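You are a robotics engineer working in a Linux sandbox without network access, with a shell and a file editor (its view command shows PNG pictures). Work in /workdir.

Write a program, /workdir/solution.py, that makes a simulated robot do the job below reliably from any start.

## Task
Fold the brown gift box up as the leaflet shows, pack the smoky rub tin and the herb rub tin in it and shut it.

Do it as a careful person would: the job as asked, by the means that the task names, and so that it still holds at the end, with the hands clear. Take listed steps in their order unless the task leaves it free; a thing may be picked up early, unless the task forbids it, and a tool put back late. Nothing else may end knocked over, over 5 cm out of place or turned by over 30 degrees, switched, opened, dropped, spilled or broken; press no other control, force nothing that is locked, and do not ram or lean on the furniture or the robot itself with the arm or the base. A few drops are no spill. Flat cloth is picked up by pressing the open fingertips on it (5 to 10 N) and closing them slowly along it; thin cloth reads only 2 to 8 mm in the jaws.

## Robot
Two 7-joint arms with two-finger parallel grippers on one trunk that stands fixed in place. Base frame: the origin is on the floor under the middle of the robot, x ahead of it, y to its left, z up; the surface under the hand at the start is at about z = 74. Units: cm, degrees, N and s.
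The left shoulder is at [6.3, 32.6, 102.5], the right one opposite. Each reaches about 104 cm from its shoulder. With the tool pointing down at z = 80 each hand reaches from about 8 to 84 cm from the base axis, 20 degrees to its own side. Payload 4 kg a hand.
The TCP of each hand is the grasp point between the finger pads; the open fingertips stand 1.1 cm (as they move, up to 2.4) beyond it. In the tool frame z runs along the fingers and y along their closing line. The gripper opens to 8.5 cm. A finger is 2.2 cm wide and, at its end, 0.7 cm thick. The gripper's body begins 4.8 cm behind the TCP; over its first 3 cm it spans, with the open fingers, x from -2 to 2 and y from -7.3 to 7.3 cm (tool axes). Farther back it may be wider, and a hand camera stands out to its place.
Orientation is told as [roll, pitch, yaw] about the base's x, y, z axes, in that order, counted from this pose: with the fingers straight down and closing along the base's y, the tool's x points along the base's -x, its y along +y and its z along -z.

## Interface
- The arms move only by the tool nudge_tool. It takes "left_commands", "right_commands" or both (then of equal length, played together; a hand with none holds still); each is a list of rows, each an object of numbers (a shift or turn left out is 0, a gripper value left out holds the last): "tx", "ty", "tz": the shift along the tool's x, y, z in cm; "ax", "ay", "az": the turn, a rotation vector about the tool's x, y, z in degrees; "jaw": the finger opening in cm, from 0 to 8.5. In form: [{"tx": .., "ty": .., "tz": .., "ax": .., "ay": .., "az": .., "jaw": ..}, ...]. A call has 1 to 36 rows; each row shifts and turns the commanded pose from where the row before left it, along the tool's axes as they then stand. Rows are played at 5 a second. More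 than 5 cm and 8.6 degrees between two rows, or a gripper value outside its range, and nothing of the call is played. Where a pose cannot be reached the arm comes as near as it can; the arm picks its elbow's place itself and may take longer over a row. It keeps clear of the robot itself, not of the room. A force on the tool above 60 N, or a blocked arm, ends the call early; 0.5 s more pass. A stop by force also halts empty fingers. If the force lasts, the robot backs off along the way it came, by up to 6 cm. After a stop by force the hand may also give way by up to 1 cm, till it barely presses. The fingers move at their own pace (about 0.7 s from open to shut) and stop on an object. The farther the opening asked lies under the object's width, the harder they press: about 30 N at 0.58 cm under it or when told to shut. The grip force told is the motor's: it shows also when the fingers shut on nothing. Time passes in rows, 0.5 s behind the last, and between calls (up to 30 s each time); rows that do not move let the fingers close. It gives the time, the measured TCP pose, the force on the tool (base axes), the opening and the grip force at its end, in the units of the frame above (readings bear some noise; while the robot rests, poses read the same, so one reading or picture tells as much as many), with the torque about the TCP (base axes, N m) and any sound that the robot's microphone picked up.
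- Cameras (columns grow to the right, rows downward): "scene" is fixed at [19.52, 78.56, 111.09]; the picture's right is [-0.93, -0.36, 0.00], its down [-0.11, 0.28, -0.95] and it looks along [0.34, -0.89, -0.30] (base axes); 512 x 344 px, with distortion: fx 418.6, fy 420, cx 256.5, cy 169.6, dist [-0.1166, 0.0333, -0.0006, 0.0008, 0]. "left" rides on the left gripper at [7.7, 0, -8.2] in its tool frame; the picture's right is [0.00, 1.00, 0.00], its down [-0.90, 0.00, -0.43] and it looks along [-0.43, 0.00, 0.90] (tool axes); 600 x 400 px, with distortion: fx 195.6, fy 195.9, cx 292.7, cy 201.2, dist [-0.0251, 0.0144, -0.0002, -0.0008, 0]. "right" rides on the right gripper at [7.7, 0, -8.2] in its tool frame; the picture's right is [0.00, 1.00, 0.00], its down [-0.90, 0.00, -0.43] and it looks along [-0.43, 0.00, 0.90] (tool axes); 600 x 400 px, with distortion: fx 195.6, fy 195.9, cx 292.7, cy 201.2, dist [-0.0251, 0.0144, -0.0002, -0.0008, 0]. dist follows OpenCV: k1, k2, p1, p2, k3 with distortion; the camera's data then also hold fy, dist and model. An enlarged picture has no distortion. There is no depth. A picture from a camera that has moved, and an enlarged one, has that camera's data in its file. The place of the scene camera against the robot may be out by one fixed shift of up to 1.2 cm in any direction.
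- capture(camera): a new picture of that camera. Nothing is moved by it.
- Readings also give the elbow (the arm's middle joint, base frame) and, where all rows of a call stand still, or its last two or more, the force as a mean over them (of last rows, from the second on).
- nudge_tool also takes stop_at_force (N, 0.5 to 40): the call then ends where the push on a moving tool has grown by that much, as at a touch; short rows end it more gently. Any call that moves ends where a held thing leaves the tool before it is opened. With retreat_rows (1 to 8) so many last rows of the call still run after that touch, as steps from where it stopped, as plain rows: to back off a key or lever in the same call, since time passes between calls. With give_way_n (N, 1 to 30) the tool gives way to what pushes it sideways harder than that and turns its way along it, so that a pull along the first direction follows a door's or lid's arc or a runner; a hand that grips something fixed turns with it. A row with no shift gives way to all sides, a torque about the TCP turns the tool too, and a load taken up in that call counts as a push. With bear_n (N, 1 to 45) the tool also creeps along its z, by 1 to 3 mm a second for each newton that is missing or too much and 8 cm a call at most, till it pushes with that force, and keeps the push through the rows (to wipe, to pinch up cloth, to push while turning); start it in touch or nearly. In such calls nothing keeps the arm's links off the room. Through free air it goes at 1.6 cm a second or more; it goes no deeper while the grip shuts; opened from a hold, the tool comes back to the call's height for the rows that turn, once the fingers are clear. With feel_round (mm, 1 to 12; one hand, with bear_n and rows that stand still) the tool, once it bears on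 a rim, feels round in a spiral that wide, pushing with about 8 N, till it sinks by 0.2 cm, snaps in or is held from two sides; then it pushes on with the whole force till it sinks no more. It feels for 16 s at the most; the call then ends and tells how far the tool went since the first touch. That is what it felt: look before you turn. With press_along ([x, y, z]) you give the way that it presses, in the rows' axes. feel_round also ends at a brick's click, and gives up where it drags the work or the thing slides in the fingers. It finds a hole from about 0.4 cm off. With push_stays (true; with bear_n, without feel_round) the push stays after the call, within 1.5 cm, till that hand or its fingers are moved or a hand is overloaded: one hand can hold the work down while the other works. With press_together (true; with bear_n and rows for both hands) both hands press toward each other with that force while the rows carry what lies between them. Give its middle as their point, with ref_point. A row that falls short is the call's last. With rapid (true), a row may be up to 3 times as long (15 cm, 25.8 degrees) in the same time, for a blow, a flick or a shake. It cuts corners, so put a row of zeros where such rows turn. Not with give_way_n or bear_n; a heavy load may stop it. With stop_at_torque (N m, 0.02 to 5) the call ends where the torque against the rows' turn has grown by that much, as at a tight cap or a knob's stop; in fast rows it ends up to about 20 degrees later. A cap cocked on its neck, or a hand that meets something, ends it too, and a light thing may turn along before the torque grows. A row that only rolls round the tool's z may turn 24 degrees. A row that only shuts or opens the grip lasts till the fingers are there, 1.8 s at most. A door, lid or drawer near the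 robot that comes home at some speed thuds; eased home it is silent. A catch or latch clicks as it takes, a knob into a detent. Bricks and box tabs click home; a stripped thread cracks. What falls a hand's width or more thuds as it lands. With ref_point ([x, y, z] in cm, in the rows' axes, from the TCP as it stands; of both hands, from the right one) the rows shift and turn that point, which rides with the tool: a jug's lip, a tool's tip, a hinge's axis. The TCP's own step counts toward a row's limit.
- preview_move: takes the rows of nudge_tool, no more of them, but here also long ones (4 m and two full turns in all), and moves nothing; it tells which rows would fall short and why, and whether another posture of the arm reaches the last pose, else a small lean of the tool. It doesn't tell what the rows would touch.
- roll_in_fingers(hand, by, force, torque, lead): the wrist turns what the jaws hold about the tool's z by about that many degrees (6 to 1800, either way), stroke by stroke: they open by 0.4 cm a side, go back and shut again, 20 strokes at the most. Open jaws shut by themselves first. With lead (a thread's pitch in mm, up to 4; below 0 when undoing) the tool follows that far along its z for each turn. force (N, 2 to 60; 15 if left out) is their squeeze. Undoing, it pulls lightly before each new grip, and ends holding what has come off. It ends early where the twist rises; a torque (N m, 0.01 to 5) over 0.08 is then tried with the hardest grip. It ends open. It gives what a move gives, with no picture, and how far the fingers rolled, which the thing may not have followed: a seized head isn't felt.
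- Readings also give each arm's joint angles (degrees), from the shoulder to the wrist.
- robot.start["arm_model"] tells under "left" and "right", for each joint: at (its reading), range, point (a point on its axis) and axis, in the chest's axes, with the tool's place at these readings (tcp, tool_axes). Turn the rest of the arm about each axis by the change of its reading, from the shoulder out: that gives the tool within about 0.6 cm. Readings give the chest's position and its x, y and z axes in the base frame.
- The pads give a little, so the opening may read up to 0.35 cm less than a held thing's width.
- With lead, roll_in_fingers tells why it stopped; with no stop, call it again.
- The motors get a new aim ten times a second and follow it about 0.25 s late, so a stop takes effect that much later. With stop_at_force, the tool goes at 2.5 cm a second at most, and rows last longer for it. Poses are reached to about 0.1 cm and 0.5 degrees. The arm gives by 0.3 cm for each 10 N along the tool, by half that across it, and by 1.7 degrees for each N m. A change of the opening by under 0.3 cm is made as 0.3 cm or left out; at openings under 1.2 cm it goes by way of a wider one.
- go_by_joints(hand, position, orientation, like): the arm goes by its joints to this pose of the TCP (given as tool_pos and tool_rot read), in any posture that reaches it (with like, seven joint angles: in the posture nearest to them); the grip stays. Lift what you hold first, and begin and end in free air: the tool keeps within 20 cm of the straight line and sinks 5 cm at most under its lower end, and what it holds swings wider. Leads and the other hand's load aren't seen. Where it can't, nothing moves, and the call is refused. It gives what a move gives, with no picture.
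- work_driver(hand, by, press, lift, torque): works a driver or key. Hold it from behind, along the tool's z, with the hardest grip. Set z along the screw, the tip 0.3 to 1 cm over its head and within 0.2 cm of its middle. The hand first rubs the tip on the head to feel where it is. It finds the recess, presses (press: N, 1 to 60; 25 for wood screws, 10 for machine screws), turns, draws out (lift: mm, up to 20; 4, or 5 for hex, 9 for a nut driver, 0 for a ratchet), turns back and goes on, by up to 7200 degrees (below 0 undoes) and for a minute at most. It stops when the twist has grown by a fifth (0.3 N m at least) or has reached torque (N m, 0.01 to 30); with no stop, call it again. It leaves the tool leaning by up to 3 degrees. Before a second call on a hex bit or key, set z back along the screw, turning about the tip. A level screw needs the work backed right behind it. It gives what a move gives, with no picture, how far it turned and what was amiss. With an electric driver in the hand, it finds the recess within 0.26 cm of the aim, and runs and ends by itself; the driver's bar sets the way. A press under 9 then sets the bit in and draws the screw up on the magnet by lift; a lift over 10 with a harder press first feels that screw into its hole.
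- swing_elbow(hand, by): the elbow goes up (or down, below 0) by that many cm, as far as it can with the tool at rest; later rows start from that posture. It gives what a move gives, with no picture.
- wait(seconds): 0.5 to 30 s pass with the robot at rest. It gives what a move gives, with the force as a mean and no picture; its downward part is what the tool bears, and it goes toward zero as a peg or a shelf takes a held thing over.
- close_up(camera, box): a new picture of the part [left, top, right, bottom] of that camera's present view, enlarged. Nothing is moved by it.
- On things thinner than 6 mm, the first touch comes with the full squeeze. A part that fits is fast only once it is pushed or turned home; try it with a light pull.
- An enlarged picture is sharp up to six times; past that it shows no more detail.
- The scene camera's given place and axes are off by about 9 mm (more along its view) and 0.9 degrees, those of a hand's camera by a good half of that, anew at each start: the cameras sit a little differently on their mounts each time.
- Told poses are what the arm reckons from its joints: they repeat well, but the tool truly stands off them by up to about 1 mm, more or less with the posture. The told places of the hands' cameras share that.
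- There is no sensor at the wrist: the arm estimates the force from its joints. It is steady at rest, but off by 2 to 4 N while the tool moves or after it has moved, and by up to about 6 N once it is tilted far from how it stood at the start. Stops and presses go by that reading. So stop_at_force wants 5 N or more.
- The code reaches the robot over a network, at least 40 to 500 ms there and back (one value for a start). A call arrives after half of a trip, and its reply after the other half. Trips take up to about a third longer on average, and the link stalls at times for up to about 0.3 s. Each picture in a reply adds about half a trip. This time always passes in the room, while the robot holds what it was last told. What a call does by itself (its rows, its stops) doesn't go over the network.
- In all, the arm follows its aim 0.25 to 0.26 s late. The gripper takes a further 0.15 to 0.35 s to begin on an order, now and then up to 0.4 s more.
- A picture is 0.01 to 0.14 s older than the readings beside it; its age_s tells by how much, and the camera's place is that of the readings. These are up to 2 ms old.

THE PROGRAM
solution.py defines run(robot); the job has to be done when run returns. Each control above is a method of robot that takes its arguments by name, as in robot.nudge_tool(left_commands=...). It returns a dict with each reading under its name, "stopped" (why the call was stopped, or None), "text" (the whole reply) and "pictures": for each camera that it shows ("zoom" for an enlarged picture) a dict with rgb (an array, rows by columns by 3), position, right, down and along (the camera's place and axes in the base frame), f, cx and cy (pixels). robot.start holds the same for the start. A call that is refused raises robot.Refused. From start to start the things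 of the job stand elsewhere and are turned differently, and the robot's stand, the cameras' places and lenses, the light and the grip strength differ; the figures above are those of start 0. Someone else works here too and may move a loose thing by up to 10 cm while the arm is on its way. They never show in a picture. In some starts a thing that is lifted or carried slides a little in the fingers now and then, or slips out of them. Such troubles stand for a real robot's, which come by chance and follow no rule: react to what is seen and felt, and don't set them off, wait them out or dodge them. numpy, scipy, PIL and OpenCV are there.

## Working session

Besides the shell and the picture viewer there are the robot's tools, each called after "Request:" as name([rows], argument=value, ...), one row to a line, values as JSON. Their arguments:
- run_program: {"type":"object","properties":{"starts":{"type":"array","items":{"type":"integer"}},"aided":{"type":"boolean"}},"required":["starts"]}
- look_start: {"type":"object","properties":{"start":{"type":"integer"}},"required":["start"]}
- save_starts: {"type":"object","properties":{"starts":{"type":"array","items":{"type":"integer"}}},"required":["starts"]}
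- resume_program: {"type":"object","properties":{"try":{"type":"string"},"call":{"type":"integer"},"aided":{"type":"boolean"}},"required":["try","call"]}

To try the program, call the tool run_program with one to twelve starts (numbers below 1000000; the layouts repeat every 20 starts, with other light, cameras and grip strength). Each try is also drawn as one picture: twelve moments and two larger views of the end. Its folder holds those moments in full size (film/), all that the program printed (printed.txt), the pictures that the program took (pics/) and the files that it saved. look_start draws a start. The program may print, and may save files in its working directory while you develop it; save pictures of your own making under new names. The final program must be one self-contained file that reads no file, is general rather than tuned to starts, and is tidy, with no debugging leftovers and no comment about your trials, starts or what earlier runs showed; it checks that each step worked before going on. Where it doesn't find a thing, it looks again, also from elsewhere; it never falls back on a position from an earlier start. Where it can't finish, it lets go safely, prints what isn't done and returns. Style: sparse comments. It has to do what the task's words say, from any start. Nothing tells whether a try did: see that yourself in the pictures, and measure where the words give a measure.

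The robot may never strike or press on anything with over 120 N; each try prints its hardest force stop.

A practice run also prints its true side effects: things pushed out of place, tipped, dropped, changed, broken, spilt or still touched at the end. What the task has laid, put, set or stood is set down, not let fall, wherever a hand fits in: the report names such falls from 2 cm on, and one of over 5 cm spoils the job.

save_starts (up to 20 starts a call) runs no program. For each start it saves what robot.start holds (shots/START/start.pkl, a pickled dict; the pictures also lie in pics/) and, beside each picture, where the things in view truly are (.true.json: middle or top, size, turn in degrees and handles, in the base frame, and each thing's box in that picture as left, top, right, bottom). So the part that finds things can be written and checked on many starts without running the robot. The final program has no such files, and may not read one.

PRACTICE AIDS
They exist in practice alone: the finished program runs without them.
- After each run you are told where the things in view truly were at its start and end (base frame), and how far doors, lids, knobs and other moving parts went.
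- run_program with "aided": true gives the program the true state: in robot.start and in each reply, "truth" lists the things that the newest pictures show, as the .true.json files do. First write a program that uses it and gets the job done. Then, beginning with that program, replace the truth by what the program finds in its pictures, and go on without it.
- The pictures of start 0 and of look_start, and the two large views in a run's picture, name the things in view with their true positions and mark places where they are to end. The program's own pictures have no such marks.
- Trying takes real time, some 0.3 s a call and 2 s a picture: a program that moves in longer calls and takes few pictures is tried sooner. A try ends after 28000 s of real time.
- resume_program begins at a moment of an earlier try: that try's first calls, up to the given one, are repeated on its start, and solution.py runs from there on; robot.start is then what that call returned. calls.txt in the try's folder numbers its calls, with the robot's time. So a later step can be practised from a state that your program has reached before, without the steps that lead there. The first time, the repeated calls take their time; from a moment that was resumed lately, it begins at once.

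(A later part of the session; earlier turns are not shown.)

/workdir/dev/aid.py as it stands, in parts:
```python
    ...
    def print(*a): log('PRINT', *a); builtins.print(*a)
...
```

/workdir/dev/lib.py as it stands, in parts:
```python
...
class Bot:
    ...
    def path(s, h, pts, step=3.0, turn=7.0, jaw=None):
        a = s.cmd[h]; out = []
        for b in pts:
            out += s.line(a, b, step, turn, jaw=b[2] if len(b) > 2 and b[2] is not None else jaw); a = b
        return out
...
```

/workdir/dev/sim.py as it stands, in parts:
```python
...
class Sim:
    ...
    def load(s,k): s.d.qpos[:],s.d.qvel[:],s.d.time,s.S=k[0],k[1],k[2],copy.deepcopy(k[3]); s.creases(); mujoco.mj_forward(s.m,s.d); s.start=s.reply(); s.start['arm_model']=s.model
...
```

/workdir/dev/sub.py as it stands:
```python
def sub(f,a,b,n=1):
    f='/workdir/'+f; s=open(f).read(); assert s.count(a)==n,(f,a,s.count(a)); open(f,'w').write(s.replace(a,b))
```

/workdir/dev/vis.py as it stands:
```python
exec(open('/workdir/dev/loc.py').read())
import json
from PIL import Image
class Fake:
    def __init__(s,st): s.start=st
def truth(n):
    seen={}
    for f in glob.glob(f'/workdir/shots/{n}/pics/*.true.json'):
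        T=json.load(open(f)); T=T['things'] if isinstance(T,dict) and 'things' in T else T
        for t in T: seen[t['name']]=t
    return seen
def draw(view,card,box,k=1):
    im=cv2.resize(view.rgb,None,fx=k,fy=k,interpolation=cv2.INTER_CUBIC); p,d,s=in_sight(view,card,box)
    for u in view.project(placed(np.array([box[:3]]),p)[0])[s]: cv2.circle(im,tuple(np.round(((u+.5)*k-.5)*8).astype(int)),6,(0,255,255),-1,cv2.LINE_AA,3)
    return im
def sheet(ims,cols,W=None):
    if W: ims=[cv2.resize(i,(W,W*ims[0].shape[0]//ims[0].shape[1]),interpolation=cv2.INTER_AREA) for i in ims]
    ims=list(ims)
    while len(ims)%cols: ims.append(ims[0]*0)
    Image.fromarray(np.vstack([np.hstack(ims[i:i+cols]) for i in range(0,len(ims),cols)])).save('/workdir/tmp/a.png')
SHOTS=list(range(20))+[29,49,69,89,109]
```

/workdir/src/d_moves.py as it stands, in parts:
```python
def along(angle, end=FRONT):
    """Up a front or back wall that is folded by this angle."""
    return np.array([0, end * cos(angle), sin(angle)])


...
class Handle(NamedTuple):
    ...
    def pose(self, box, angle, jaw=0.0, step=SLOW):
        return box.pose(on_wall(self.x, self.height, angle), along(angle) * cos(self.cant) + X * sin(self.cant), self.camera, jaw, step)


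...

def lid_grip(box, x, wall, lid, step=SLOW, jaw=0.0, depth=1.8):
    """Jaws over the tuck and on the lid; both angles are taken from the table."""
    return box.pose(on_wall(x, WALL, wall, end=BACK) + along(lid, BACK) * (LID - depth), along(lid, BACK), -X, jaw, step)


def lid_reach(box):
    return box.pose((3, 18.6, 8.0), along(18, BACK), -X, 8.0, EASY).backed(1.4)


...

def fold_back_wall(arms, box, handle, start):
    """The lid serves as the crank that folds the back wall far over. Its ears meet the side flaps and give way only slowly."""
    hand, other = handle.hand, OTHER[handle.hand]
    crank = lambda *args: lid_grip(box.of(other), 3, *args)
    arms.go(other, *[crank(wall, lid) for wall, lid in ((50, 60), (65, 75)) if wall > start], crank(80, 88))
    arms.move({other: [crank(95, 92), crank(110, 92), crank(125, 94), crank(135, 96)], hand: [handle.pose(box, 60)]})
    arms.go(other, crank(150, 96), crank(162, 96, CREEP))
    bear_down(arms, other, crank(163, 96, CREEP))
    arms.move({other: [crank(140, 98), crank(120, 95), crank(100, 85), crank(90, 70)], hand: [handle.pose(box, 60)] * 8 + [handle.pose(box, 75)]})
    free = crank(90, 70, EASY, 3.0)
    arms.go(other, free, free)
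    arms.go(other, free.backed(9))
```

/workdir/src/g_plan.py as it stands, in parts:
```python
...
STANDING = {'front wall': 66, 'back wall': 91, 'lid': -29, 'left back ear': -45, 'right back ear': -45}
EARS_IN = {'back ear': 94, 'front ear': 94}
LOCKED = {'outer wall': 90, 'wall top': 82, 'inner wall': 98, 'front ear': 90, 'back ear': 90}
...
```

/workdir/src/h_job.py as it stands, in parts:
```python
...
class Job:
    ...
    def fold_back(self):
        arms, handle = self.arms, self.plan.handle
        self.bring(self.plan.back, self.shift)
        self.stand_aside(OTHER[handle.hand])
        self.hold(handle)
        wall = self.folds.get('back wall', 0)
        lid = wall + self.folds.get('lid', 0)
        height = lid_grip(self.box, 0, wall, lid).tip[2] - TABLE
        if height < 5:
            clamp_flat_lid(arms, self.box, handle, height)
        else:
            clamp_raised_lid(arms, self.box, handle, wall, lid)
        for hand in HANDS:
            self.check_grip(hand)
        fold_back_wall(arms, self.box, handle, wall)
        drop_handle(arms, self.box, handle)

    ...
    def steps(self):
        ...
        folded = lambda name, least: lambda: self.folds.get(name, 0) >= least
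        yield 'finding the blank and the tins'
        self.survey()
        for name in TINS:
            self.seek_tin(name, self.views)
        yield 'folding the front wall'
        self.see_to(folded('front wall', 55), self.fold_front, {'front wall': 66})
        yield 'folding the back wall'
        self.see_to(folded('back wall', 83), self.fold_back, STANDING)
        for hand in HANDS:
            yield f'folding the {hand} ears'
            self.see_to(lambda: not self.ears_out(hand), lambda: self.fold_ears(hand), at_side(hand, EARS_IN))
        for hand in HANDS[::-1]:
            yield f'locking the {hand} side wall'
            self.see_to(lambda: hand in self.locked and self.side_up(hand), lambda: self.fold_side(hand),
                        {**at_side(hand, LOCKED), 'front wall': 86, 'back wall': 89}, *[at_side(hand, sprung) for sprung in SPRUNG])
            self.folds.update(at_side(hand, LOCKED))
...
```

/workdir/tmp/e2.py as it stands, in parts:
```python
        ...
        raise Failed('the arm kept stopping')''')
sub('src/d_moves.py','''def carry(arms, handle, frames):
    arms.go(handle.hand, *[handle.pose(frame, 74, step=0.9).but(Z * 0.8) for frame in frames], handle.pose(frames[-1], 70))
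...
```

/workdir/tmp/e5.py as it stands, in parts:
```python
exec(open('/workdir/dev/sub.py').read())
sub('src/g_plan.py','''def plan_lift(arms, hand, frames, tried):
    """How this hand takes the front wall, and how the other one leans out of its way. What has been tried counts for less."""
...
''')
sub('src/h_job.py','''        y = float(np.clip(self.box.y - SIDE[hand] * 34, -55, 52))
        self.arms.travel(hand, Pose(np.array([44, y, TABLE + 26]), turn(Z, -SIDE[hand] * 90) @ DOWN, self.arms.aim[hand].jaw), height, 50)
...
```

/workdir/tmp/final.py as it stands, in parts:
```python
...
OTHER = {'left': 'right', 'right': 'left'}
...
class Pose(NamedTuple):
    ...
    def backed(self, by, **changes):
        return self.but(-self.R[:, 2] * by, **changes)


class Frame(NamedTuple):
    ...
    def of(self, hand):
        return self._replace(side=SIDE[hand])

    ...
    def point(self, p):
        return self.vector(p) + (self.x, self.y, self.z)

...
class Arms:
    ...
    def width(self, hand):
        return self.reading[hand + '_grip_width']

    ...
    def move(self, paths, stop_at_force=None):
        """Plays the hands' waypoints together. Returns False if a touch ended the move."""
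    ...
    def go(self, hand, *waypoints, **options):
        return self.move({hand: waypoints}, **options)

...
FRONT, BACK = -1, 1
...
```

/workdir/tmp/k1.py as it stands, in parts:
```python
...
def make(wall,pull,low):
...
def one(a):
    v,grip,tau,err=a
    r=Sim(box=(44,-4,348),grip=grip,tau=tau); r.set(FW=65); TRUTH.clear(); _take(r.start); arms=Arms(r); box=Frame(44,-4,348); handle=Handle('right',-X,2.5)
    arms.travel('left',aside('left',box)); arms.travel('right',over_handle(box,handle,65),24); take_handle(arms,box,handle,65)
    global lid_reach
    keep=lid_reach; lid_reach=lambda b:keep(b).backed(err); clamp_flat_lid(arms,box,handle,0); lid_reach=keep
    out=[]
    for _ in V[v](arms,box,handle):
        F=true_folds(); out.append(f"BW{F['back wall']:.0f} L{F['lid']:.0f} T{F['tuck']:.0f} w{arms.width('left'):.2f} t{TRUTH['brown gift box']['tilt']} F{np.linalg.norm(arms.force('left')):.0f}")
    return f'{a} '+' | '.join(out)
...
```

```bash
cd /workdir && export OMP_NUM_THREADS=1 && sed -i 's/; r.set(FW=65);/; r.run(.05); r.set(FW=65);/' tmp/k1.py && time python3 tmp/k1.py old,w55p1,w65p1 "[(17,.0072,0),(21,.0072,.55),(13,.0072,.55),(13,.009,.9),(13,.009,-.5),(35,.0072,-.5)]" 2>&1 | tail -30
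```

```text
('old', 17, 0.0072, 0) BW77 L11 T-1 w0.27 t0 F2 | BW130 L-32 T-1 w0.29 t0 F7 | BW142 L-43 T-2 w0.30 t0 F13
('old', 21, 0.0072, 0.55) BW73 L17 T-2 w0.28 t0 F7 | BW133 L-36 T-0 w0.26 t0 F9 | BW143 L-46 T-1 w0.27 t0 F16
('old', 13, 0.0072, 0.55) BW72 L18 T-2 w0.29 t0 F6 | BW85 L40 T-28 w1.01 t0 F8 | BW79 L58 T-40 w1.32 t0 F6
('old', 13, 0.009, 0.9) BW61 L35 T-8 w0.35 t0 F6 | BW75 L55 T-34 w0.81 t0 F5 | BW71 L69 T-44 w0.93 t0 F5
('old', 13, 0.009, -0.5) BW72 L14 T-1 w0.29 t3 F2 | BW115 L-10 T-8 w0.55 t0 F8 | BW137 L-38 T-3 w0.33 t0 F9
('old', 35, 0.0072, -0.5) BW72 L14 T-1 w0.28 t3 F2 | BW124 L-25 T-2 w0.29 t0 F4 | BW138 L-40 T-2 w0.28 t0 F8
('w55p1', 17, 0.0072, 0) BW77 L11 T-1 w0.27 t0 F2 | BW48 L-20 T-3 w0.30 t0 F3 | BW129 L-35 T-1 w0.29 t0 F5 | BW141 L-42 T-2 w0.30 t0 F11
('w55p1', 21, 0.0072, 0.55) BW73 L17 T-2 w0.28 t0 F7 | BW51 L-24 T-1 w0.27 t0 F6 | BW132 L-39 T-1 w0.27 t0 F7 | BW142 L-44 T-1 w0.28 t0 F14
('w55p1', 13, 0.0072, 0.55) BW72 L18 T-2 w0.29 t0 F6 | BW50 L-23 T-1 w0.29 t0 F6 | BW131 L-38 T-1 w0.28 t0 F7 | BW142 L-44 T-2 w0.30 t0 F13
('w55p1', 13, 0.009, 0.9) BW61 L35 T-8 w0.35 t0 F6 | BW20 L23 T-18 w0.56 t0 F13 | BW69 L59 T-36 w0.84 t0 F5 | BW70 L70 T-44 w0.90 t0 F4
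('w55p1', 13, 0.009, -0.5) BW72 L14 T-1 w0.29 t3 F2 | BW36 L-13 T-2 w0.32 t4 F4 | BW121 L-24 T-4 w0.39 t0 F5 | BW136 L-36 T-3 w0.34 t0 F8
('w55p1', 35, 0.0072, -0.5) BW72 L14 T-1 w0.28 t3 F2 | BW41 L-17 T-1 w0.28 t3 F3 | BW124 L-29 T-2 w0.29 t0 F4 | BW138 L-39 T-2 w0.28 t0 F8
('w65p1', 17, 0.0072, 0) BW77 L11 T-1 w0.27 t0 F2 | BW57 L-25 T-2 w0.30 t0 F4 | BW130 L-37 T-1 w0.28 t0 F6 | BW142 L-44 T-2 w0.29 t0 F13
('w65p1', 21, 0.0072, 0.55) BW73 L17 T-2 w0.28 t0 F7 | BW61 L-30 T-1 w0.27 t0 F7 | BW132 L-39 T-1 w0.27 t0 F7 | BW142 L-45 T-1 w0.28 t0 F14
('w65p1', 13, 0.0072, 0.55) BW72 L18 T-2 w0.29 t0 F6 | BW61 L-30 T-1 w0.28 t0 F7 | BW131 L-39 T-0 w0.28 t0 F7 | BW142 L-44 T-2 w0.30 t0 F14
('w65p1', 13, 0.009, 0.9) BW61 L35 T-8 w0.35 t0 F6 | BW19 L36 T-25 w0.67 t0 F12 | BW66 L64 T-38 w0.68 t0 F4 | BW68 L73 T-46 w0.69 t0 F4
('w65p1', 13, 0.009, -0.5) BW72 L14 T-1 w0.29 t3 F2 | BW49 L-20 T-2 w0.31 t3 F4 | BW121 L-24 T-4 w0.39 t0 F5 | BW136 L-36 T-3 w0.35 t0 F8
('w65p1', 35, 0.0072, -0.5) BW72 L14 T-1 w0.28 t3 F2 | BW51 L-22 T-1 w0.28 t3 F3 | BW124 L-29 T-2 w0.29 t0 F4 | BW138 L-39 T-2 w0.28 t0 F8
real	1m7.210s
user	2m11.826s
sys	0m0.117s
```

```bash
cd /workdir && export OMP_NUM_THREADS=1 && python3 - <<'EOF'
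import sys; sys.path.insert(0,'dev')
from sub import sub
sub('src/d_moves.py',"jaw=0.0, depth=1.8):","jaw=0.0, depth=2.1):")
sub('src/d_moves.py',"box.pose((3, 18.6, 8.0), along(18, BACK)","box.pose((3, 18.25, 7.9), along(18, BACK)")
EOF
python3 - <<'EOF'
s=open('/workdir/tmp/k1.py').read()
s=s.replace("V={","""def loop(arms, box, handle):
    hand, other = handle.hand, OTHER[handle.hand]
    crank = lambda *args: lid_grip(box.of(other), 3, *args)
    arms.go(other, crank(50,60),crank(65,75),crank(80,88)); yield
    for pull in (1,2):
        arms.go(other, crank(68,68).backed(pull), crank(62,45).backed(pull), crank(62,28)); yield
        if arms.width(other)<.45: break
    arms.move({other: [crank(78, 40), crank(95, 55), crank(115, 74), crank(135, 92)], hand: [handle.pose(box, 60)]}); yield
    arms.go(other, crank(150, 96)); yield
V={'loop':loop,'p15':make(62,1.5,28),""")
open('/workdir/tmp/k1.py','w').write(s)
EOF
time python3 tmp/k1.py loop,p15 "[(17,.0072,0),(13,.0072,.55),(13,.009,.9),(17,.009,1.2),(17,.009,1.6),(13,.009,-.5),(35,.0072,-.5),(35,.0072,-.9)]" 2>&1 | tail -30
```

```text
('loop', 17, 0.0072, 0) BW76 L12 T-1 w0.29 t1 F2 | BW55 L-25 T-2 w0.29 t0 F4 | BW129 L-35 T-1 w0.29 t0 F5 | BW141 L-42 T-2 w0.30 t0 F11
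('loop', 13, 0.0072, 0.55) BW75 L14 T-1 w0.27 t0 F6 | BW58 L-28 T-1 w0.28 t0 F6 | BW132 L-39 T-0 w0.29 t0 F7 | BW142 L-44 T-1 w0.30 t0 F14
('loop', 13, 0.009, 0.9) BW67 L26 T-5 w0.33 t0 F8 | BW58 L-29 T-1 w0.28 t0 F9 | BW133 L-41 T-0 w0.27 t0 F10 | BW143 L-46 T-1 w0.29 t0 F17
('loop', 17, 0.009, 1.2) BW57 L41 T-10 w0.38 t0 F6 | BW14 L40 T-26 w0.68 t0 F11 | BW13 L42 T-27 w0.66 t0 F11 | BW62 L71 T-42 w0.54 t0 F4 | BW63 L80 T-49 w0.48 t0 F3
('loop', 17, 0.009, 1.6) BW28 L74 T-20 w0.36 t6 F3 | BW0 L63 T-36 w0.36 t0 F6 | BW33 L99 T-49 w0.26 t10 F3 | BW58 L86 T-48 w0.26 t0 F2
('loop', 13, 0.009, -0.5) BW72 L13 T-1 w0.29 t4 F2 | BW45 L-20 T-1 w0.30 t4 F4 | BW121 L-24 T-3 w0.39 t0 F5 | BW136 L-37 T-2 w0.34 t0 F7
('loop', 35, 0.0072, -0.5) BW72 L13 T-1 w0.27 t4 F2 | BW47 L-21 T-2 w0.28 t3 F3 | BW124 L-29 T-2 w0.29 t0 F4 | BW138 L-39 T-2 w0.28 t0 F7
('loop', 35, 0.0072, -0.9) BW70 L13 T-1 w0.27 t6 F2 | BW40 L-17 T-1 w0.28 t6 F3 | BW122 L-29 T-2 w0.30 t2 F4 | BW135 L-36 T-2 w0.29 t0 F6
('p15', 17, 0.0072, 0) BW76 L12 T-1 w0.29 t1 F2 | BW55 L-25 T-2 w0.29 t0 F4 | BW129 L-35 T-1 w0.29 t0 F5 | BW141 L-42 T-2 w0.30 t0 F11
('p15', 13, 0.0072, 0.55) BW75 L14 T-1 w0.27 t0 F6 | BW58 L-29 T-1 w0.28 t0 F6 | BW132 L-39 T-0 w0.28 t0 F7 | BW142 L-45 T-1 w0.30 t0 F14
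('p15', 13, 0.009, 0.9) BW67 L26 T-5 w0.33 t0 F8 | BW58 L-30 T-1 w0.28 t0 F9 | BW133 L-41 T-0 w0.27 t0 F10 | BW143 L-46 T-1 w0.29 t0 F17
('p15', 17, 0.009, 1.2) BW57 L41 T-10 w0.38 t0 F6 | BW14 L40 T-26 w0.68 t0 F11 | BW62 L70 T-41 w0.57 t0 F4 | BW64 L79 T-49 w0.52 t0 F4
('p15', 17, 0.009, 1.6) BW28 L74 T-20 w0.36 t6 F3 | BW0 L63 T-36 w0.37 t0 F5 | BW32 L100 T-49 w0.26 t10 F3 | BW58 L87 T-48 w0.26 t0 F2
('p15', 13, 0.009, -0.5) BW72 L13 T-1 w0.29 t4 F2 | BW46 L-20 T-1 w0.30 t4 F4 | BW121 L-25 T-3 w0.39 t0 F5 | BW136 L-37 T-2 w0.34 t0 F7
('p15', 35, 0.0072, -0.5) BW72 L13 T-1 w0.27 t4 F2 | BW47 L-21 T-2 w0.28 t3 F3 | BW124 L-29 T-2 w0.29 t0 F4 | BW138 L-39 T-2 w0.28 t0 F7
('p15', 35, 0.0072, -0.9) BW70 L13 T-1 w0.27 t6 F2 | BW40 L-17 T-1 w0.28 t6 F3 | BW122 L-29 T-2 w0.29 t2 F4 | BW135 L-36 T-2 w0.29 t0 F5
real	1m8.204s
user	2m12.408s
sys	0m0.190s
```

```bash
cd /workdir && export OMP_NUM_THREADS=1 && python3 - <<'EOF'
import sys; sys.path.insert(0,'dev')
from sub import sub
sub('src/d_moves.py','''def fold_back_wall(arms, box, handle, start):
    """The lid serves as the crank that folds the back wall far over. Its ears meet the side flaps and give way only slowly."""''','''def fold_back_wall(arms, box, handle, wall, lid):
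    """The lid serves as the rod that pushes the back wall far over. Its ears meet the side flaps and give way only slowly."""''')
sub('src/d_moves.py','''    arms.go(other, *[crank(wall, lid) for wall, lid in ((50, 60), (65, 75)) if wall > start], crank(80, 88))
    arms.move({other: [crank(95, 92), crank(110, 92), crank(125, 94), crank(135, 96)], hand: [handle.pose(box, 60)]})
''','''    if lid > wall - 10:
        # Lid and wall are drawn straight to get their crease past its dead point.
        arms.go(other, crank(50, 60), crank(65, 75), crank(80, 88), crank(67, 67).backed(1.3), crank(62, 47).backed(1.3), crank(62, 28), crank(78, 40))
    arms.move({other: [crank(95, 55), crank(115, 74), crank(135, 92)], hand: [handle.pose(box, 60)]})
''')
sub('src/h_job.py',"fold_back_wall(arms, self.box, handle, wall)","fold_back_wall(arms, self.box, handle, wall, lid)")
sub('src/h_job.py',"self.fold_back, STANDING)","self.fold_back, STANDING, BUCKLED)")
sub('src/g_plan.py',"EARS_IN =","BUCKLED = {'back wall': 38, 'lid': 65, 'tuck': -33}\nEARS_IN =")
EOF
python3 - <<'EOF'
import pickle
last=None
with open('/workdir/runs/040_start173/rec.pk','rb') as f:
    while True:
        try: k,d=pickle.load(f)
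        except EOFError: break
        if k=='view' and 'gift box leaflet' in d['fresh']:
            t=d['truth']['gift box leaflet']; c=(t['centre'],t['yaw'])
            if c!=last: print(d['t'],t)
            last=c; lt=d['t']
        if k=='view' and 'gift box leaflet' in d['fresh'] and d['t']>600: print(d['t'],end=' ')
EOF
echo; grep -nE "swing|==|plan" runs/040_start173/log.txt | cut -c1-150 | tail -22; awk '$2>690 && $2<835' runs/041_start193/calls.txt | awk '{printf "%s:%s:%s ",$1,$2,substr($4,1,3)}'
```

```text
0.0 {'name': 'gift box leaflet', 'centre': [71.7, -4.2, 87.3], 'size': [42.0, 19.3, 26.5], 'yaw': -93.0, 'tilt': 0, 'foot_top_z': [74.0, 100.5]}
663.6 {'name': 'gift box leaflet', 'centre': [74.1, -3.5, 87.3], 'size': [42.0, 19.3, 26.5], 'yaw': -95.0, 'tilt': 0, 'foot_top_z': [74.0, 100.5]}
663.6 663.6 719.2 719.2 763.2 763.2 791.6 791.6 
69:== look q0.60 0cpu 255s err -0.11 -0.09 -0.6 
89:== look q0.59 3cpu 339s err -0.03 -0.10 0.1 
110:   swing right True [  11   21   32  110  -53   77 -102] [-25  27 -31  92 -18  63  95] look
111:== look q0.62 3cpu 436s err -0.10 -0.10 -0.5 
134:   swing right True [  -9   28  -68  100 -139  -66  108] [-25  27 -31  93 -18  63  95] look
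135:== look q0.60 7cpu 511s err -0.15 -0.10 -0.3 
160:   swing right True [ 18  12   2 109 -34  53 -88] [-25  27 -31  93 -19  63  96] look
161:   swing left True [ 84  24  62  99 -20  57 -15] [-20  27 -32  93 -18  60  91] look
162:== look q0.59 7cpu 593s err -0.05 -0.04 -0.7 LIW=117/96 LWT=59/84 BAD
169:== look q0.62 1cpu 627s err -0.10 0.03 -0.7 
177:== look q0.61 0cpu 656s err -0.17 0.02 -0.7 
186:   swing left True [  5  48   2  58 -43  91 -90] [-19  27 -31  92 -18  61  90] look
187:   swing right True [ -7  32  16 104 -62  83 -96] [-25  27 -31  92 -18  64  95] look
188:== look q0.63 2cpu 710s err -0.13 0.07 -0.9 
196:   swing right True [ -2  41   3  73 -44  86 -86] [-26  27 -31  93 -18  64  96] look
197:== look q0.63 2cpu 752s err -0.09 -0.04 -0.8 
204:== look q0.60 1cpu 782s err -0.10 0.28 -0.1 
213:   swing right True [-83  82 -82 134  -5  14   4] [-38  26 -30  94 -18  70 108] look
214:== look q0.62 2cpu 822s err -0.13 0.19 0.1 
215:   swing left True [-12  27 -40  95 -13  51  74] [-33  78 -72 126 176  17 -13] tuck_in
223:   swing left True [-44  66 -85 128 132   8  19] [ -8  26 -32  95 -18  53  79] look
224:== look q0.70 2cpu 874s err -0.08 0.19 -0.7 
285:690.4:nud 286:690.6:cap 287:690.9:cap 288:692.7:nud 289:698.6:nud 290:698.9:cap 291:699.1:cap 292:702.4:nud 293:704.3:nud 294:711.2:nud 295:716.0:nud 296:718.2:nud 297:720.1:nud 298:722.0:nud 299:723.1:nud 300:733.1:go_ 301:734.2:nud 302:735.4:nud 303:745.9:go_ 304:747.0:nud 305:747.2:cap 306:747.5:cap 307:751.3:nud 308:757.3:nud 309:757.5:cap 310:757.9:cap 311:760.6:nud 312:762.5:nud 313:765.2:nud 314:769.9:nud 315:772.3:nud 316:774.3:nud 317:776.2:nud 318:777.3:nud 319:787.3:go_ 320:788.4:nud 321:789.5:nud 322:792.2:nud 323:792.4:cap 324:792.7:cap 325:797.5:nud 326:798.4:nud 327:804.4:nud 328:804.5:cap 329:804.9:cap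 330:807.6:nud 331:809.5:nud 332:813.0:nud 333:815.7:nud 334:817.4:nud 335:827.8:go_ 336:829.0:nud 337:831.7:nud 338:831.9:cap 339:832.2:cap 
```

```bash
cd /workdir && cat src/*.py > solution.py && wc -l src/*.py && cat src/a_core.py
```

```text
  310 src/a_core.py
   83 src/b_card.py
  258 src/c_eyes.py
  141 src/d_moves.py
  101 src/e_sides.py
  155 src/f_lid.py
  163 src/g_plan.py
  393 src/h_job.py
 1604 total
"""Folds the gift box as its leaflet shows, packs the two rub tins and shuts it."""
import itertools
import math
import re
from typing import NamedTuple

import cv2
import numpy as np
from scipy import ndimage, optimize, spatial
from scipy.spatial.transform import Rotation

HANDS = ('left', 'right')
SIDE = {'left': -1, 'right': 1}
OTHER = {'left': 'right', 'right': 'left'}
X, Y, Z = np.eye(3)
DOWN = np.diag([-1.0, 1.0, -1.0])
TABLE = 74.0
CARD = 0.3
PAD = 0.75
OPEN = 8.5
JAW_STEP = 0.31
FAST, EASY, SLOW, CREEP = 4.0, 1.5, 0.7, 0.35  # cm a row


class Failed(Exception):
    pass


def sin(degrees):
    return math.sin(math.radians(degrees))


def cos(degrees):
    return math.cos(math.radians(degrees))


def unit(v):
    return np.asarray(v, float) / np.linalg.norm(v)


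def turn(axis, degrees):
    return cv2.Rodrigues(unit(axis) * math.radians(degrees))[0]


def rotvec(R):
    return Rotation.from_matrix(R).as_rotvec()


def wrap(degrees):
    return (degrees + 180) % 360 - 180


def finger_length(jaw):
    return float(np.interp(jaw, [0, 2, 4, 6, 7.5, 8.5], [2.36, 2.36, 2.21, 1.86, 1.46, 1.08]))


class Pose(NamedTuple):
    """A hand's pose, by the point midway between its fingertips, and the pace of the way there."""
    tip: np.ndarray
    R: np.ndarray
    jaw: float
    step: float = FAST

    @property
    def tcp(self):
        return self.tip - self.R[:, 2] * finger_length(self.jaw)

    def but(self, shift=0, **changes):
        return self._replace(tip=self.tip + shift, **changes)

    def backed(self, by, **changes):
        return self.but(-self.R[:, 2] * by, **changes)


class Frame(NamedTuple):
    """The box's frame: x to its right, y to its lid, z up from the table. side = -1 mirrors x."""
    x: float
    y: float
    yaw: float
    z: float = TABLE
    side: int = 1

    def of(self, hand):
        return self._replace(side=SIDE[hand])

    def vector(self, v):
        return turn(Z, self.yaw) @ (np.asarray(v, float) * (self.side, 1, 1))

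    def point(self, p):
        return self.vector(p) + (self.x, self.y, self.z)

    def local(self, p):
        return turn(Z, -self.yaw) @ (np.asarray(p, float) - (self.x, self.y, self.z)) * (self.side, 1, 1)

    def pose(self, tip, up, camera, jaw, step=FAST):
        """up runs from the fingertips to the wrist; camera is the side that the camera stands on."""
        z = -unit(self.vector(up))
        y = unit(np.cross(z, self.vector(camera)))
        return Pose(self.point(tip), np.column_stack([np.cross(y, z), y, z]), jaw, step)


def blend(a, b, t):
    return Pose(a.tip + (b.tip - a.tip) * t, a.R @ cv2.Rodrigues(rotvec(a.R.T @ b.R) * t)[0], a.jaw + (b.jaw - a.jaw) * t, b.step)


def between(a, b):
    """Rows from a to b at b's pace."""
    length = max(np.linalg.norm(b.tip - a.tip), np.linalg.norm(b.tcp - a.tcp), abs(b.jaw - a.jaw) / 2)
    swing = np.degrees(np.linalg.norm(rotvec(a.R.T @ b.R)))
    n = max(1, math.ceil(length / b.step - 0.01), math.ceil(swing / np.clip(7 * b.step, 3, 8.4) - 0.01))
    return [blend(a, b, t) for t in np.arange(1, n + 1) / n]


def rows_along(start, waypoints):
    rows = []
    for pose in waypoints:
        rows += between(rows[-1] if rows else start, pose)
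    return rows


def hand_spheres(pose):
    """Centres and radii of spheres that cover a hand."""
    parts = [(0, 0, -10, 4), (0, 0, -15, 4.4), (0, 0, -22, 4.6), (0, 0, -30, 4.6), (7.9, 0, -11.9, 2.3), (-5.2, 0, -12.4, 2.4)]
    for s in (-1, 1):
        half = pose.jaw / 2
        parts += [(0, s * (half + 0.4), -1, 1.2), (0, s * (half + 1.5), -4.6, 1.6), (0, s * (4.8 + half / 4), -8.8, 1.6), (6, 3 * s, -18.4, 2.3)]
    parts = np.array(parts)
    return pose.tip + parts[:, :3] @ pose.R.T, parts[:, 3]


def joined(*parts):
    return [np.concatenate(column) for column in zip(*parts)]


def clearance(some, others):
    (p, r), (q, s) = some, others
    return float((np.linalg.norm(p[:, None] - q, axis=2) - r[:, None] - s).min())


class Linkage:
    """One arm's joints, to tell which poses it reaches and in what posture."""
    EASY_POSTURE = np.array([-8, 30, -42, 82, 20, 76, 145.0])

    def __init__(self, model, chest):
        self.at, self.limits = np.array(model['at']), np.array(model['range'])
        self.points, self.axes = np.array(model['point']) + chest, np.array([unit(a) for a in model['axis']])
        self.tcp, self.R = np.array(model['tcp']) + chest, np.array(model['tool_axes']).T
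        self.handedness = np.sign(self.axes[6] @ self.R[:, 2])

    def forward(self, q):
        R, t, points, axes = np.eye(3), np.zeros(3), [], []
        for p, a, angle in zip(self.points, self.axes, q - self.at):
            points.append(R @ p + t)
            axes.append(R @ a)
            M = turn(a, angle)
            t, R = t + R @ (p - M @ p), R @ M
        return R @ self.tcp + t, R @ self.R, np.array(points), np.array(axes)

    def solve(self, pose, q=None):
        """Joint angles for a pose, reached from q or afresh, and the degrees that are left to the nearest limit."""
        fresh = q is None
        q = (self.EASY_POSTURE if fresh else q).copy()
        for _ in range(60):
            tcp, R, points, axes = self.forward(q)
            error = np.r_[(pose.tcp - tcp) / 30, rotvec(pose.R @ R.T)]
            if np.linalg.norm(error) < 0.003:
                break
            J = np.r_[np.cross(axes, tcp - points).T / 30, axes.T]
            change = np.degrees(J.T @ np.linalg.solve(J @ J.T + 0.002 * np.eye(6), error))
            q += change * min(1, 20 / np.abs(change[:6]).max())
        else:
            return q, -100.0
        if fresh and q[5] < 0:
            q = self.solve(pose, np.r_[q[:4], wrap(q[4] + 180), -q[5], q[6] + 180])[0]
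        if fresh:
            q[6] = wrap(q[6])
        room = np.minimum(q - self.limits[:, 0], self.limits[:, 1] - q)
        room[3] = min(room[3], q[3] - 20)
        return q, float(room.min())

    def spheres(self, q):
        joints = self.forward(q)[2]
        return np.concatenate([np.linspace(joints[i], joints[i + 2], 8) for i in (1, 3)]), np.full(16, 5.5)

    def room(self, poses):
        q, least = None, math.inf
        for pose in poses:
            q, room = self.solve(pose, q)
            least = min(least, room)
        return least


class Arms:
    def __init__(self, robot):
        self.robot = robot
        self.reading = robot.start
        self.linkage = {hand: Linkage(robot.start['arm_model'][hand], robot.start['chest position']) for hand in HANDS}
        self.aim = {hand: self.measured(hand) for hand in HANDS}
        self.wanted = dict(self.aim)
        self.jaw = dict.fromkeys(HANDS, math.inf)
        self.heard = ''

    def measured(self, hand, jaw=None):
        R = Rotation.from_euler('xyz', self.reading[hand + '_tool_rot'], degrees=True).as_matrix() @ DOWN
        jaw = float(np.clip(self.width(hand), 0, OPEN)) if jaw is None else jaw
        return Pose(np.array(self.reading[hand + '_tool_pos']) + R[:, 2] * finger_length(jaw), R, jaw)

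    def width(self, hand):
        return self.reading[hand + '_grip_width']

    def force(self, hand):
        return np.array(self.reading[hand + '_ft_force'])

    def spheres(self):
        """Centres and radii of spheres that cover both arms."""
        return joined(*[hand_spheres(self.measured(hand)) for hand in HANDS],
                      *[self.linkage[hand].spheres(np.array(self.reading[hand + '_joint angles'])) for hand in HANDS])

    def note(self, reply):
        self.reading = reply
        self.heard += str(reply.get('heard', ''))

    def commands(self, hand, rows):
        last, commands = self.aim[hand], []
        jaws = [0.0 if pose.jaw < JAW_STEP else round(min(float(pose.jaw), OPEN), 3) for pose in rows]
        for pose, jaw in zip(rows, jaws):
            values = [*last.R.T @ (pose.tcp - last.tcp), *np.degrees(rotvec(last.R.T @ pose.R))]
            commands.append({key: round(float(v), 4) for key, v in zip(('tx', 'ty', 'tz', 'ax', 'ay', 'az'), values)})
            jaw = jaws[-1] if abs(jaw - jaws[-1]) < JAW_STEP else jaw
            if abs(jaw - self.jaw[hand]) >= JAW_STEP:
                commands[-1]['jaw'] = self.jaw[hand] = jaw
            last = pose
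        return commands

    def move(self, paths, stop_at_force=None):
        """Plays the hands' waypoints together. Returns False if a touch ended the move."""
        rows = {hand: rows_along(self.aim[hand], path) for hand, path in paths.items()}
        self.wanted.update({hand: path[-1] for hand, path in paths.items()})
        options = {'stop_at_force': stop_at_force} if stop_at_force else {}
        for _ in range(16):
            for hand in HANDS:
                if not rows.get(hand) and self.aim[hand] is not self.wanted[hand]:
                    rows[hand] = between(self.aim[hand], self.wanted[hand])
            rows = {hand: r for hand, r in rows.items() if r}
            if not rows:
                return True
            n = min(36, max(map(len, rows.values())))
            batch = {hand: (r + r[-1:] * n)[:n] for hand, r in rows.items()}
            self.note(self.robot.nudge_tool(**{hand + '_commands': self.commands(hand, r) for hand, r in batch.items()}, **options))
            short = {key.split()[0]: text for key, text in self.reading.items() if 'out of reach' in key}
            stop = self.reading['stopped'] or ' '.join(short.values())
            if not stop:
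                for hand in batch:
                    rows[hand] = rows[hand][n:]
                    self.aim[hand] = batch[hand][-1] if rows[hand] else self.wanted[hand]
                continue
            # A stop sets both hands' aims to where they stand; falling short sets only that hand's.
            self.jaw.update(dict.fromkeys(batch, math.inf))
            row = min(int(re.search(r'row (\d+)|$', stop).group(1) or n), n) - 1
            self.aim.update({hand: batch[hand][row] for hand in batch})
            for hand in HANDS if self.reading['stopped'] else short:
                self.aim[hand] = self.measured(hand, self.aim[hand].jaw)
            near = short and all(math.dist(self.aim[hand].tip, batch[hand][row].tip) < 4 for hand in short if hand in batch)
            if not near and 'left the tool' not in stop:
                self.wanted.update({hand: self.aim[hand] for hand in paths})
                if stop_at_force and not short:
                    return False
                raise Failed('the arm was stopped: ' + stop)
            rows = {hand: rows_along(self.aim[hand], r[row + 1:] if near else r[min(row, len(r) - 1):]) for hand, r in rows.items()}
            self.wanted.update({hand: self.aim[hand] for hand in short if not rows.get(hand)})
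        self.wanted.update({hand: self.aim[hand] for hand in paths})
        raise Failed('the arm kept stopping')

    def wait(self, seconds):
        self.note(self.robot.wait(seconds=seconds))

    def go(self, hand, *waypoints, **options):
        return self.move({hand: waypoints}, **options)

    def rise(self, hand, height):
        here = self.aim[hand]
        if here.tip[2] < TABLE + height - 0.1:
            self.go(hand, here.but(Z * (TABLE + height - here.tip[2]), step=FAST))

    def travel(self, hand, pose, height=14, slack=100):
        """Goes through free air to a pose by way of this height over the table, in an easy posture and with the wrist unwound."""
        if math.dist(self.measured(hand).tcp, self.aim[hand].tcp) > 1:
            self.aim[hand] = self.wanted[hand] = self.measured(hand, self.aim[hand].jaw)
        linkage, over = self.linkage[hand], pose.but(Z * max(0, TABLE + height - pose.tip[2]), step=FAST)
        self.rise(hand, height)
        easy, q = linkage.solve(over)[0], np.array(self.reading[hand + '_joint angles'])
        for row in between(self.aim[hand], over):
            q = linkage.solve(row, q)[0]
        if np.abs(q - easy)[:6].max() > slack and self.swing(hand, over, easy):
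            return self.go(hand, self.aim[hand].but(jaw=pose.jaw), pose)
        spin = (wrap(q[6]) - q[6]) * linkage.handedness
        way = [blend(self.aim[hand], over, t) for t in (1 / 3, 2 / 3, 1)]
        return self.go(hand, *[p.but(R=p.R @ turn(Z, spin * (i + 1) / 3)) for i, p in enumerate(way)], pose)

    def swing(self, hand, pose, posture):
        """Goes by the joints to this posture, over the pose. Returns False if the arm finds no way."""
        self.rise(hand, max(pose.tip[2] - TABLE, 20))
        pose = pose.but(Z * max(0, TABLE + 20 - pose.tip[2]), jaw=self.aim[hand].jaw)
        angles = Rotation.from_matrix(pose.R @ DOWN).as_euler('xyz', degrees=True)
        try:
            self.note(self.robot.go_by_joints(hand=hand, position=pose.tcp.tolist(), orientation=angles.tolist(), like=posture.tolist()))
        except self.robot.Refused:
            return False
        self.aim[hand] = self.wanted[hand] = self.measured(hand, pose.jaw)
        return True
```

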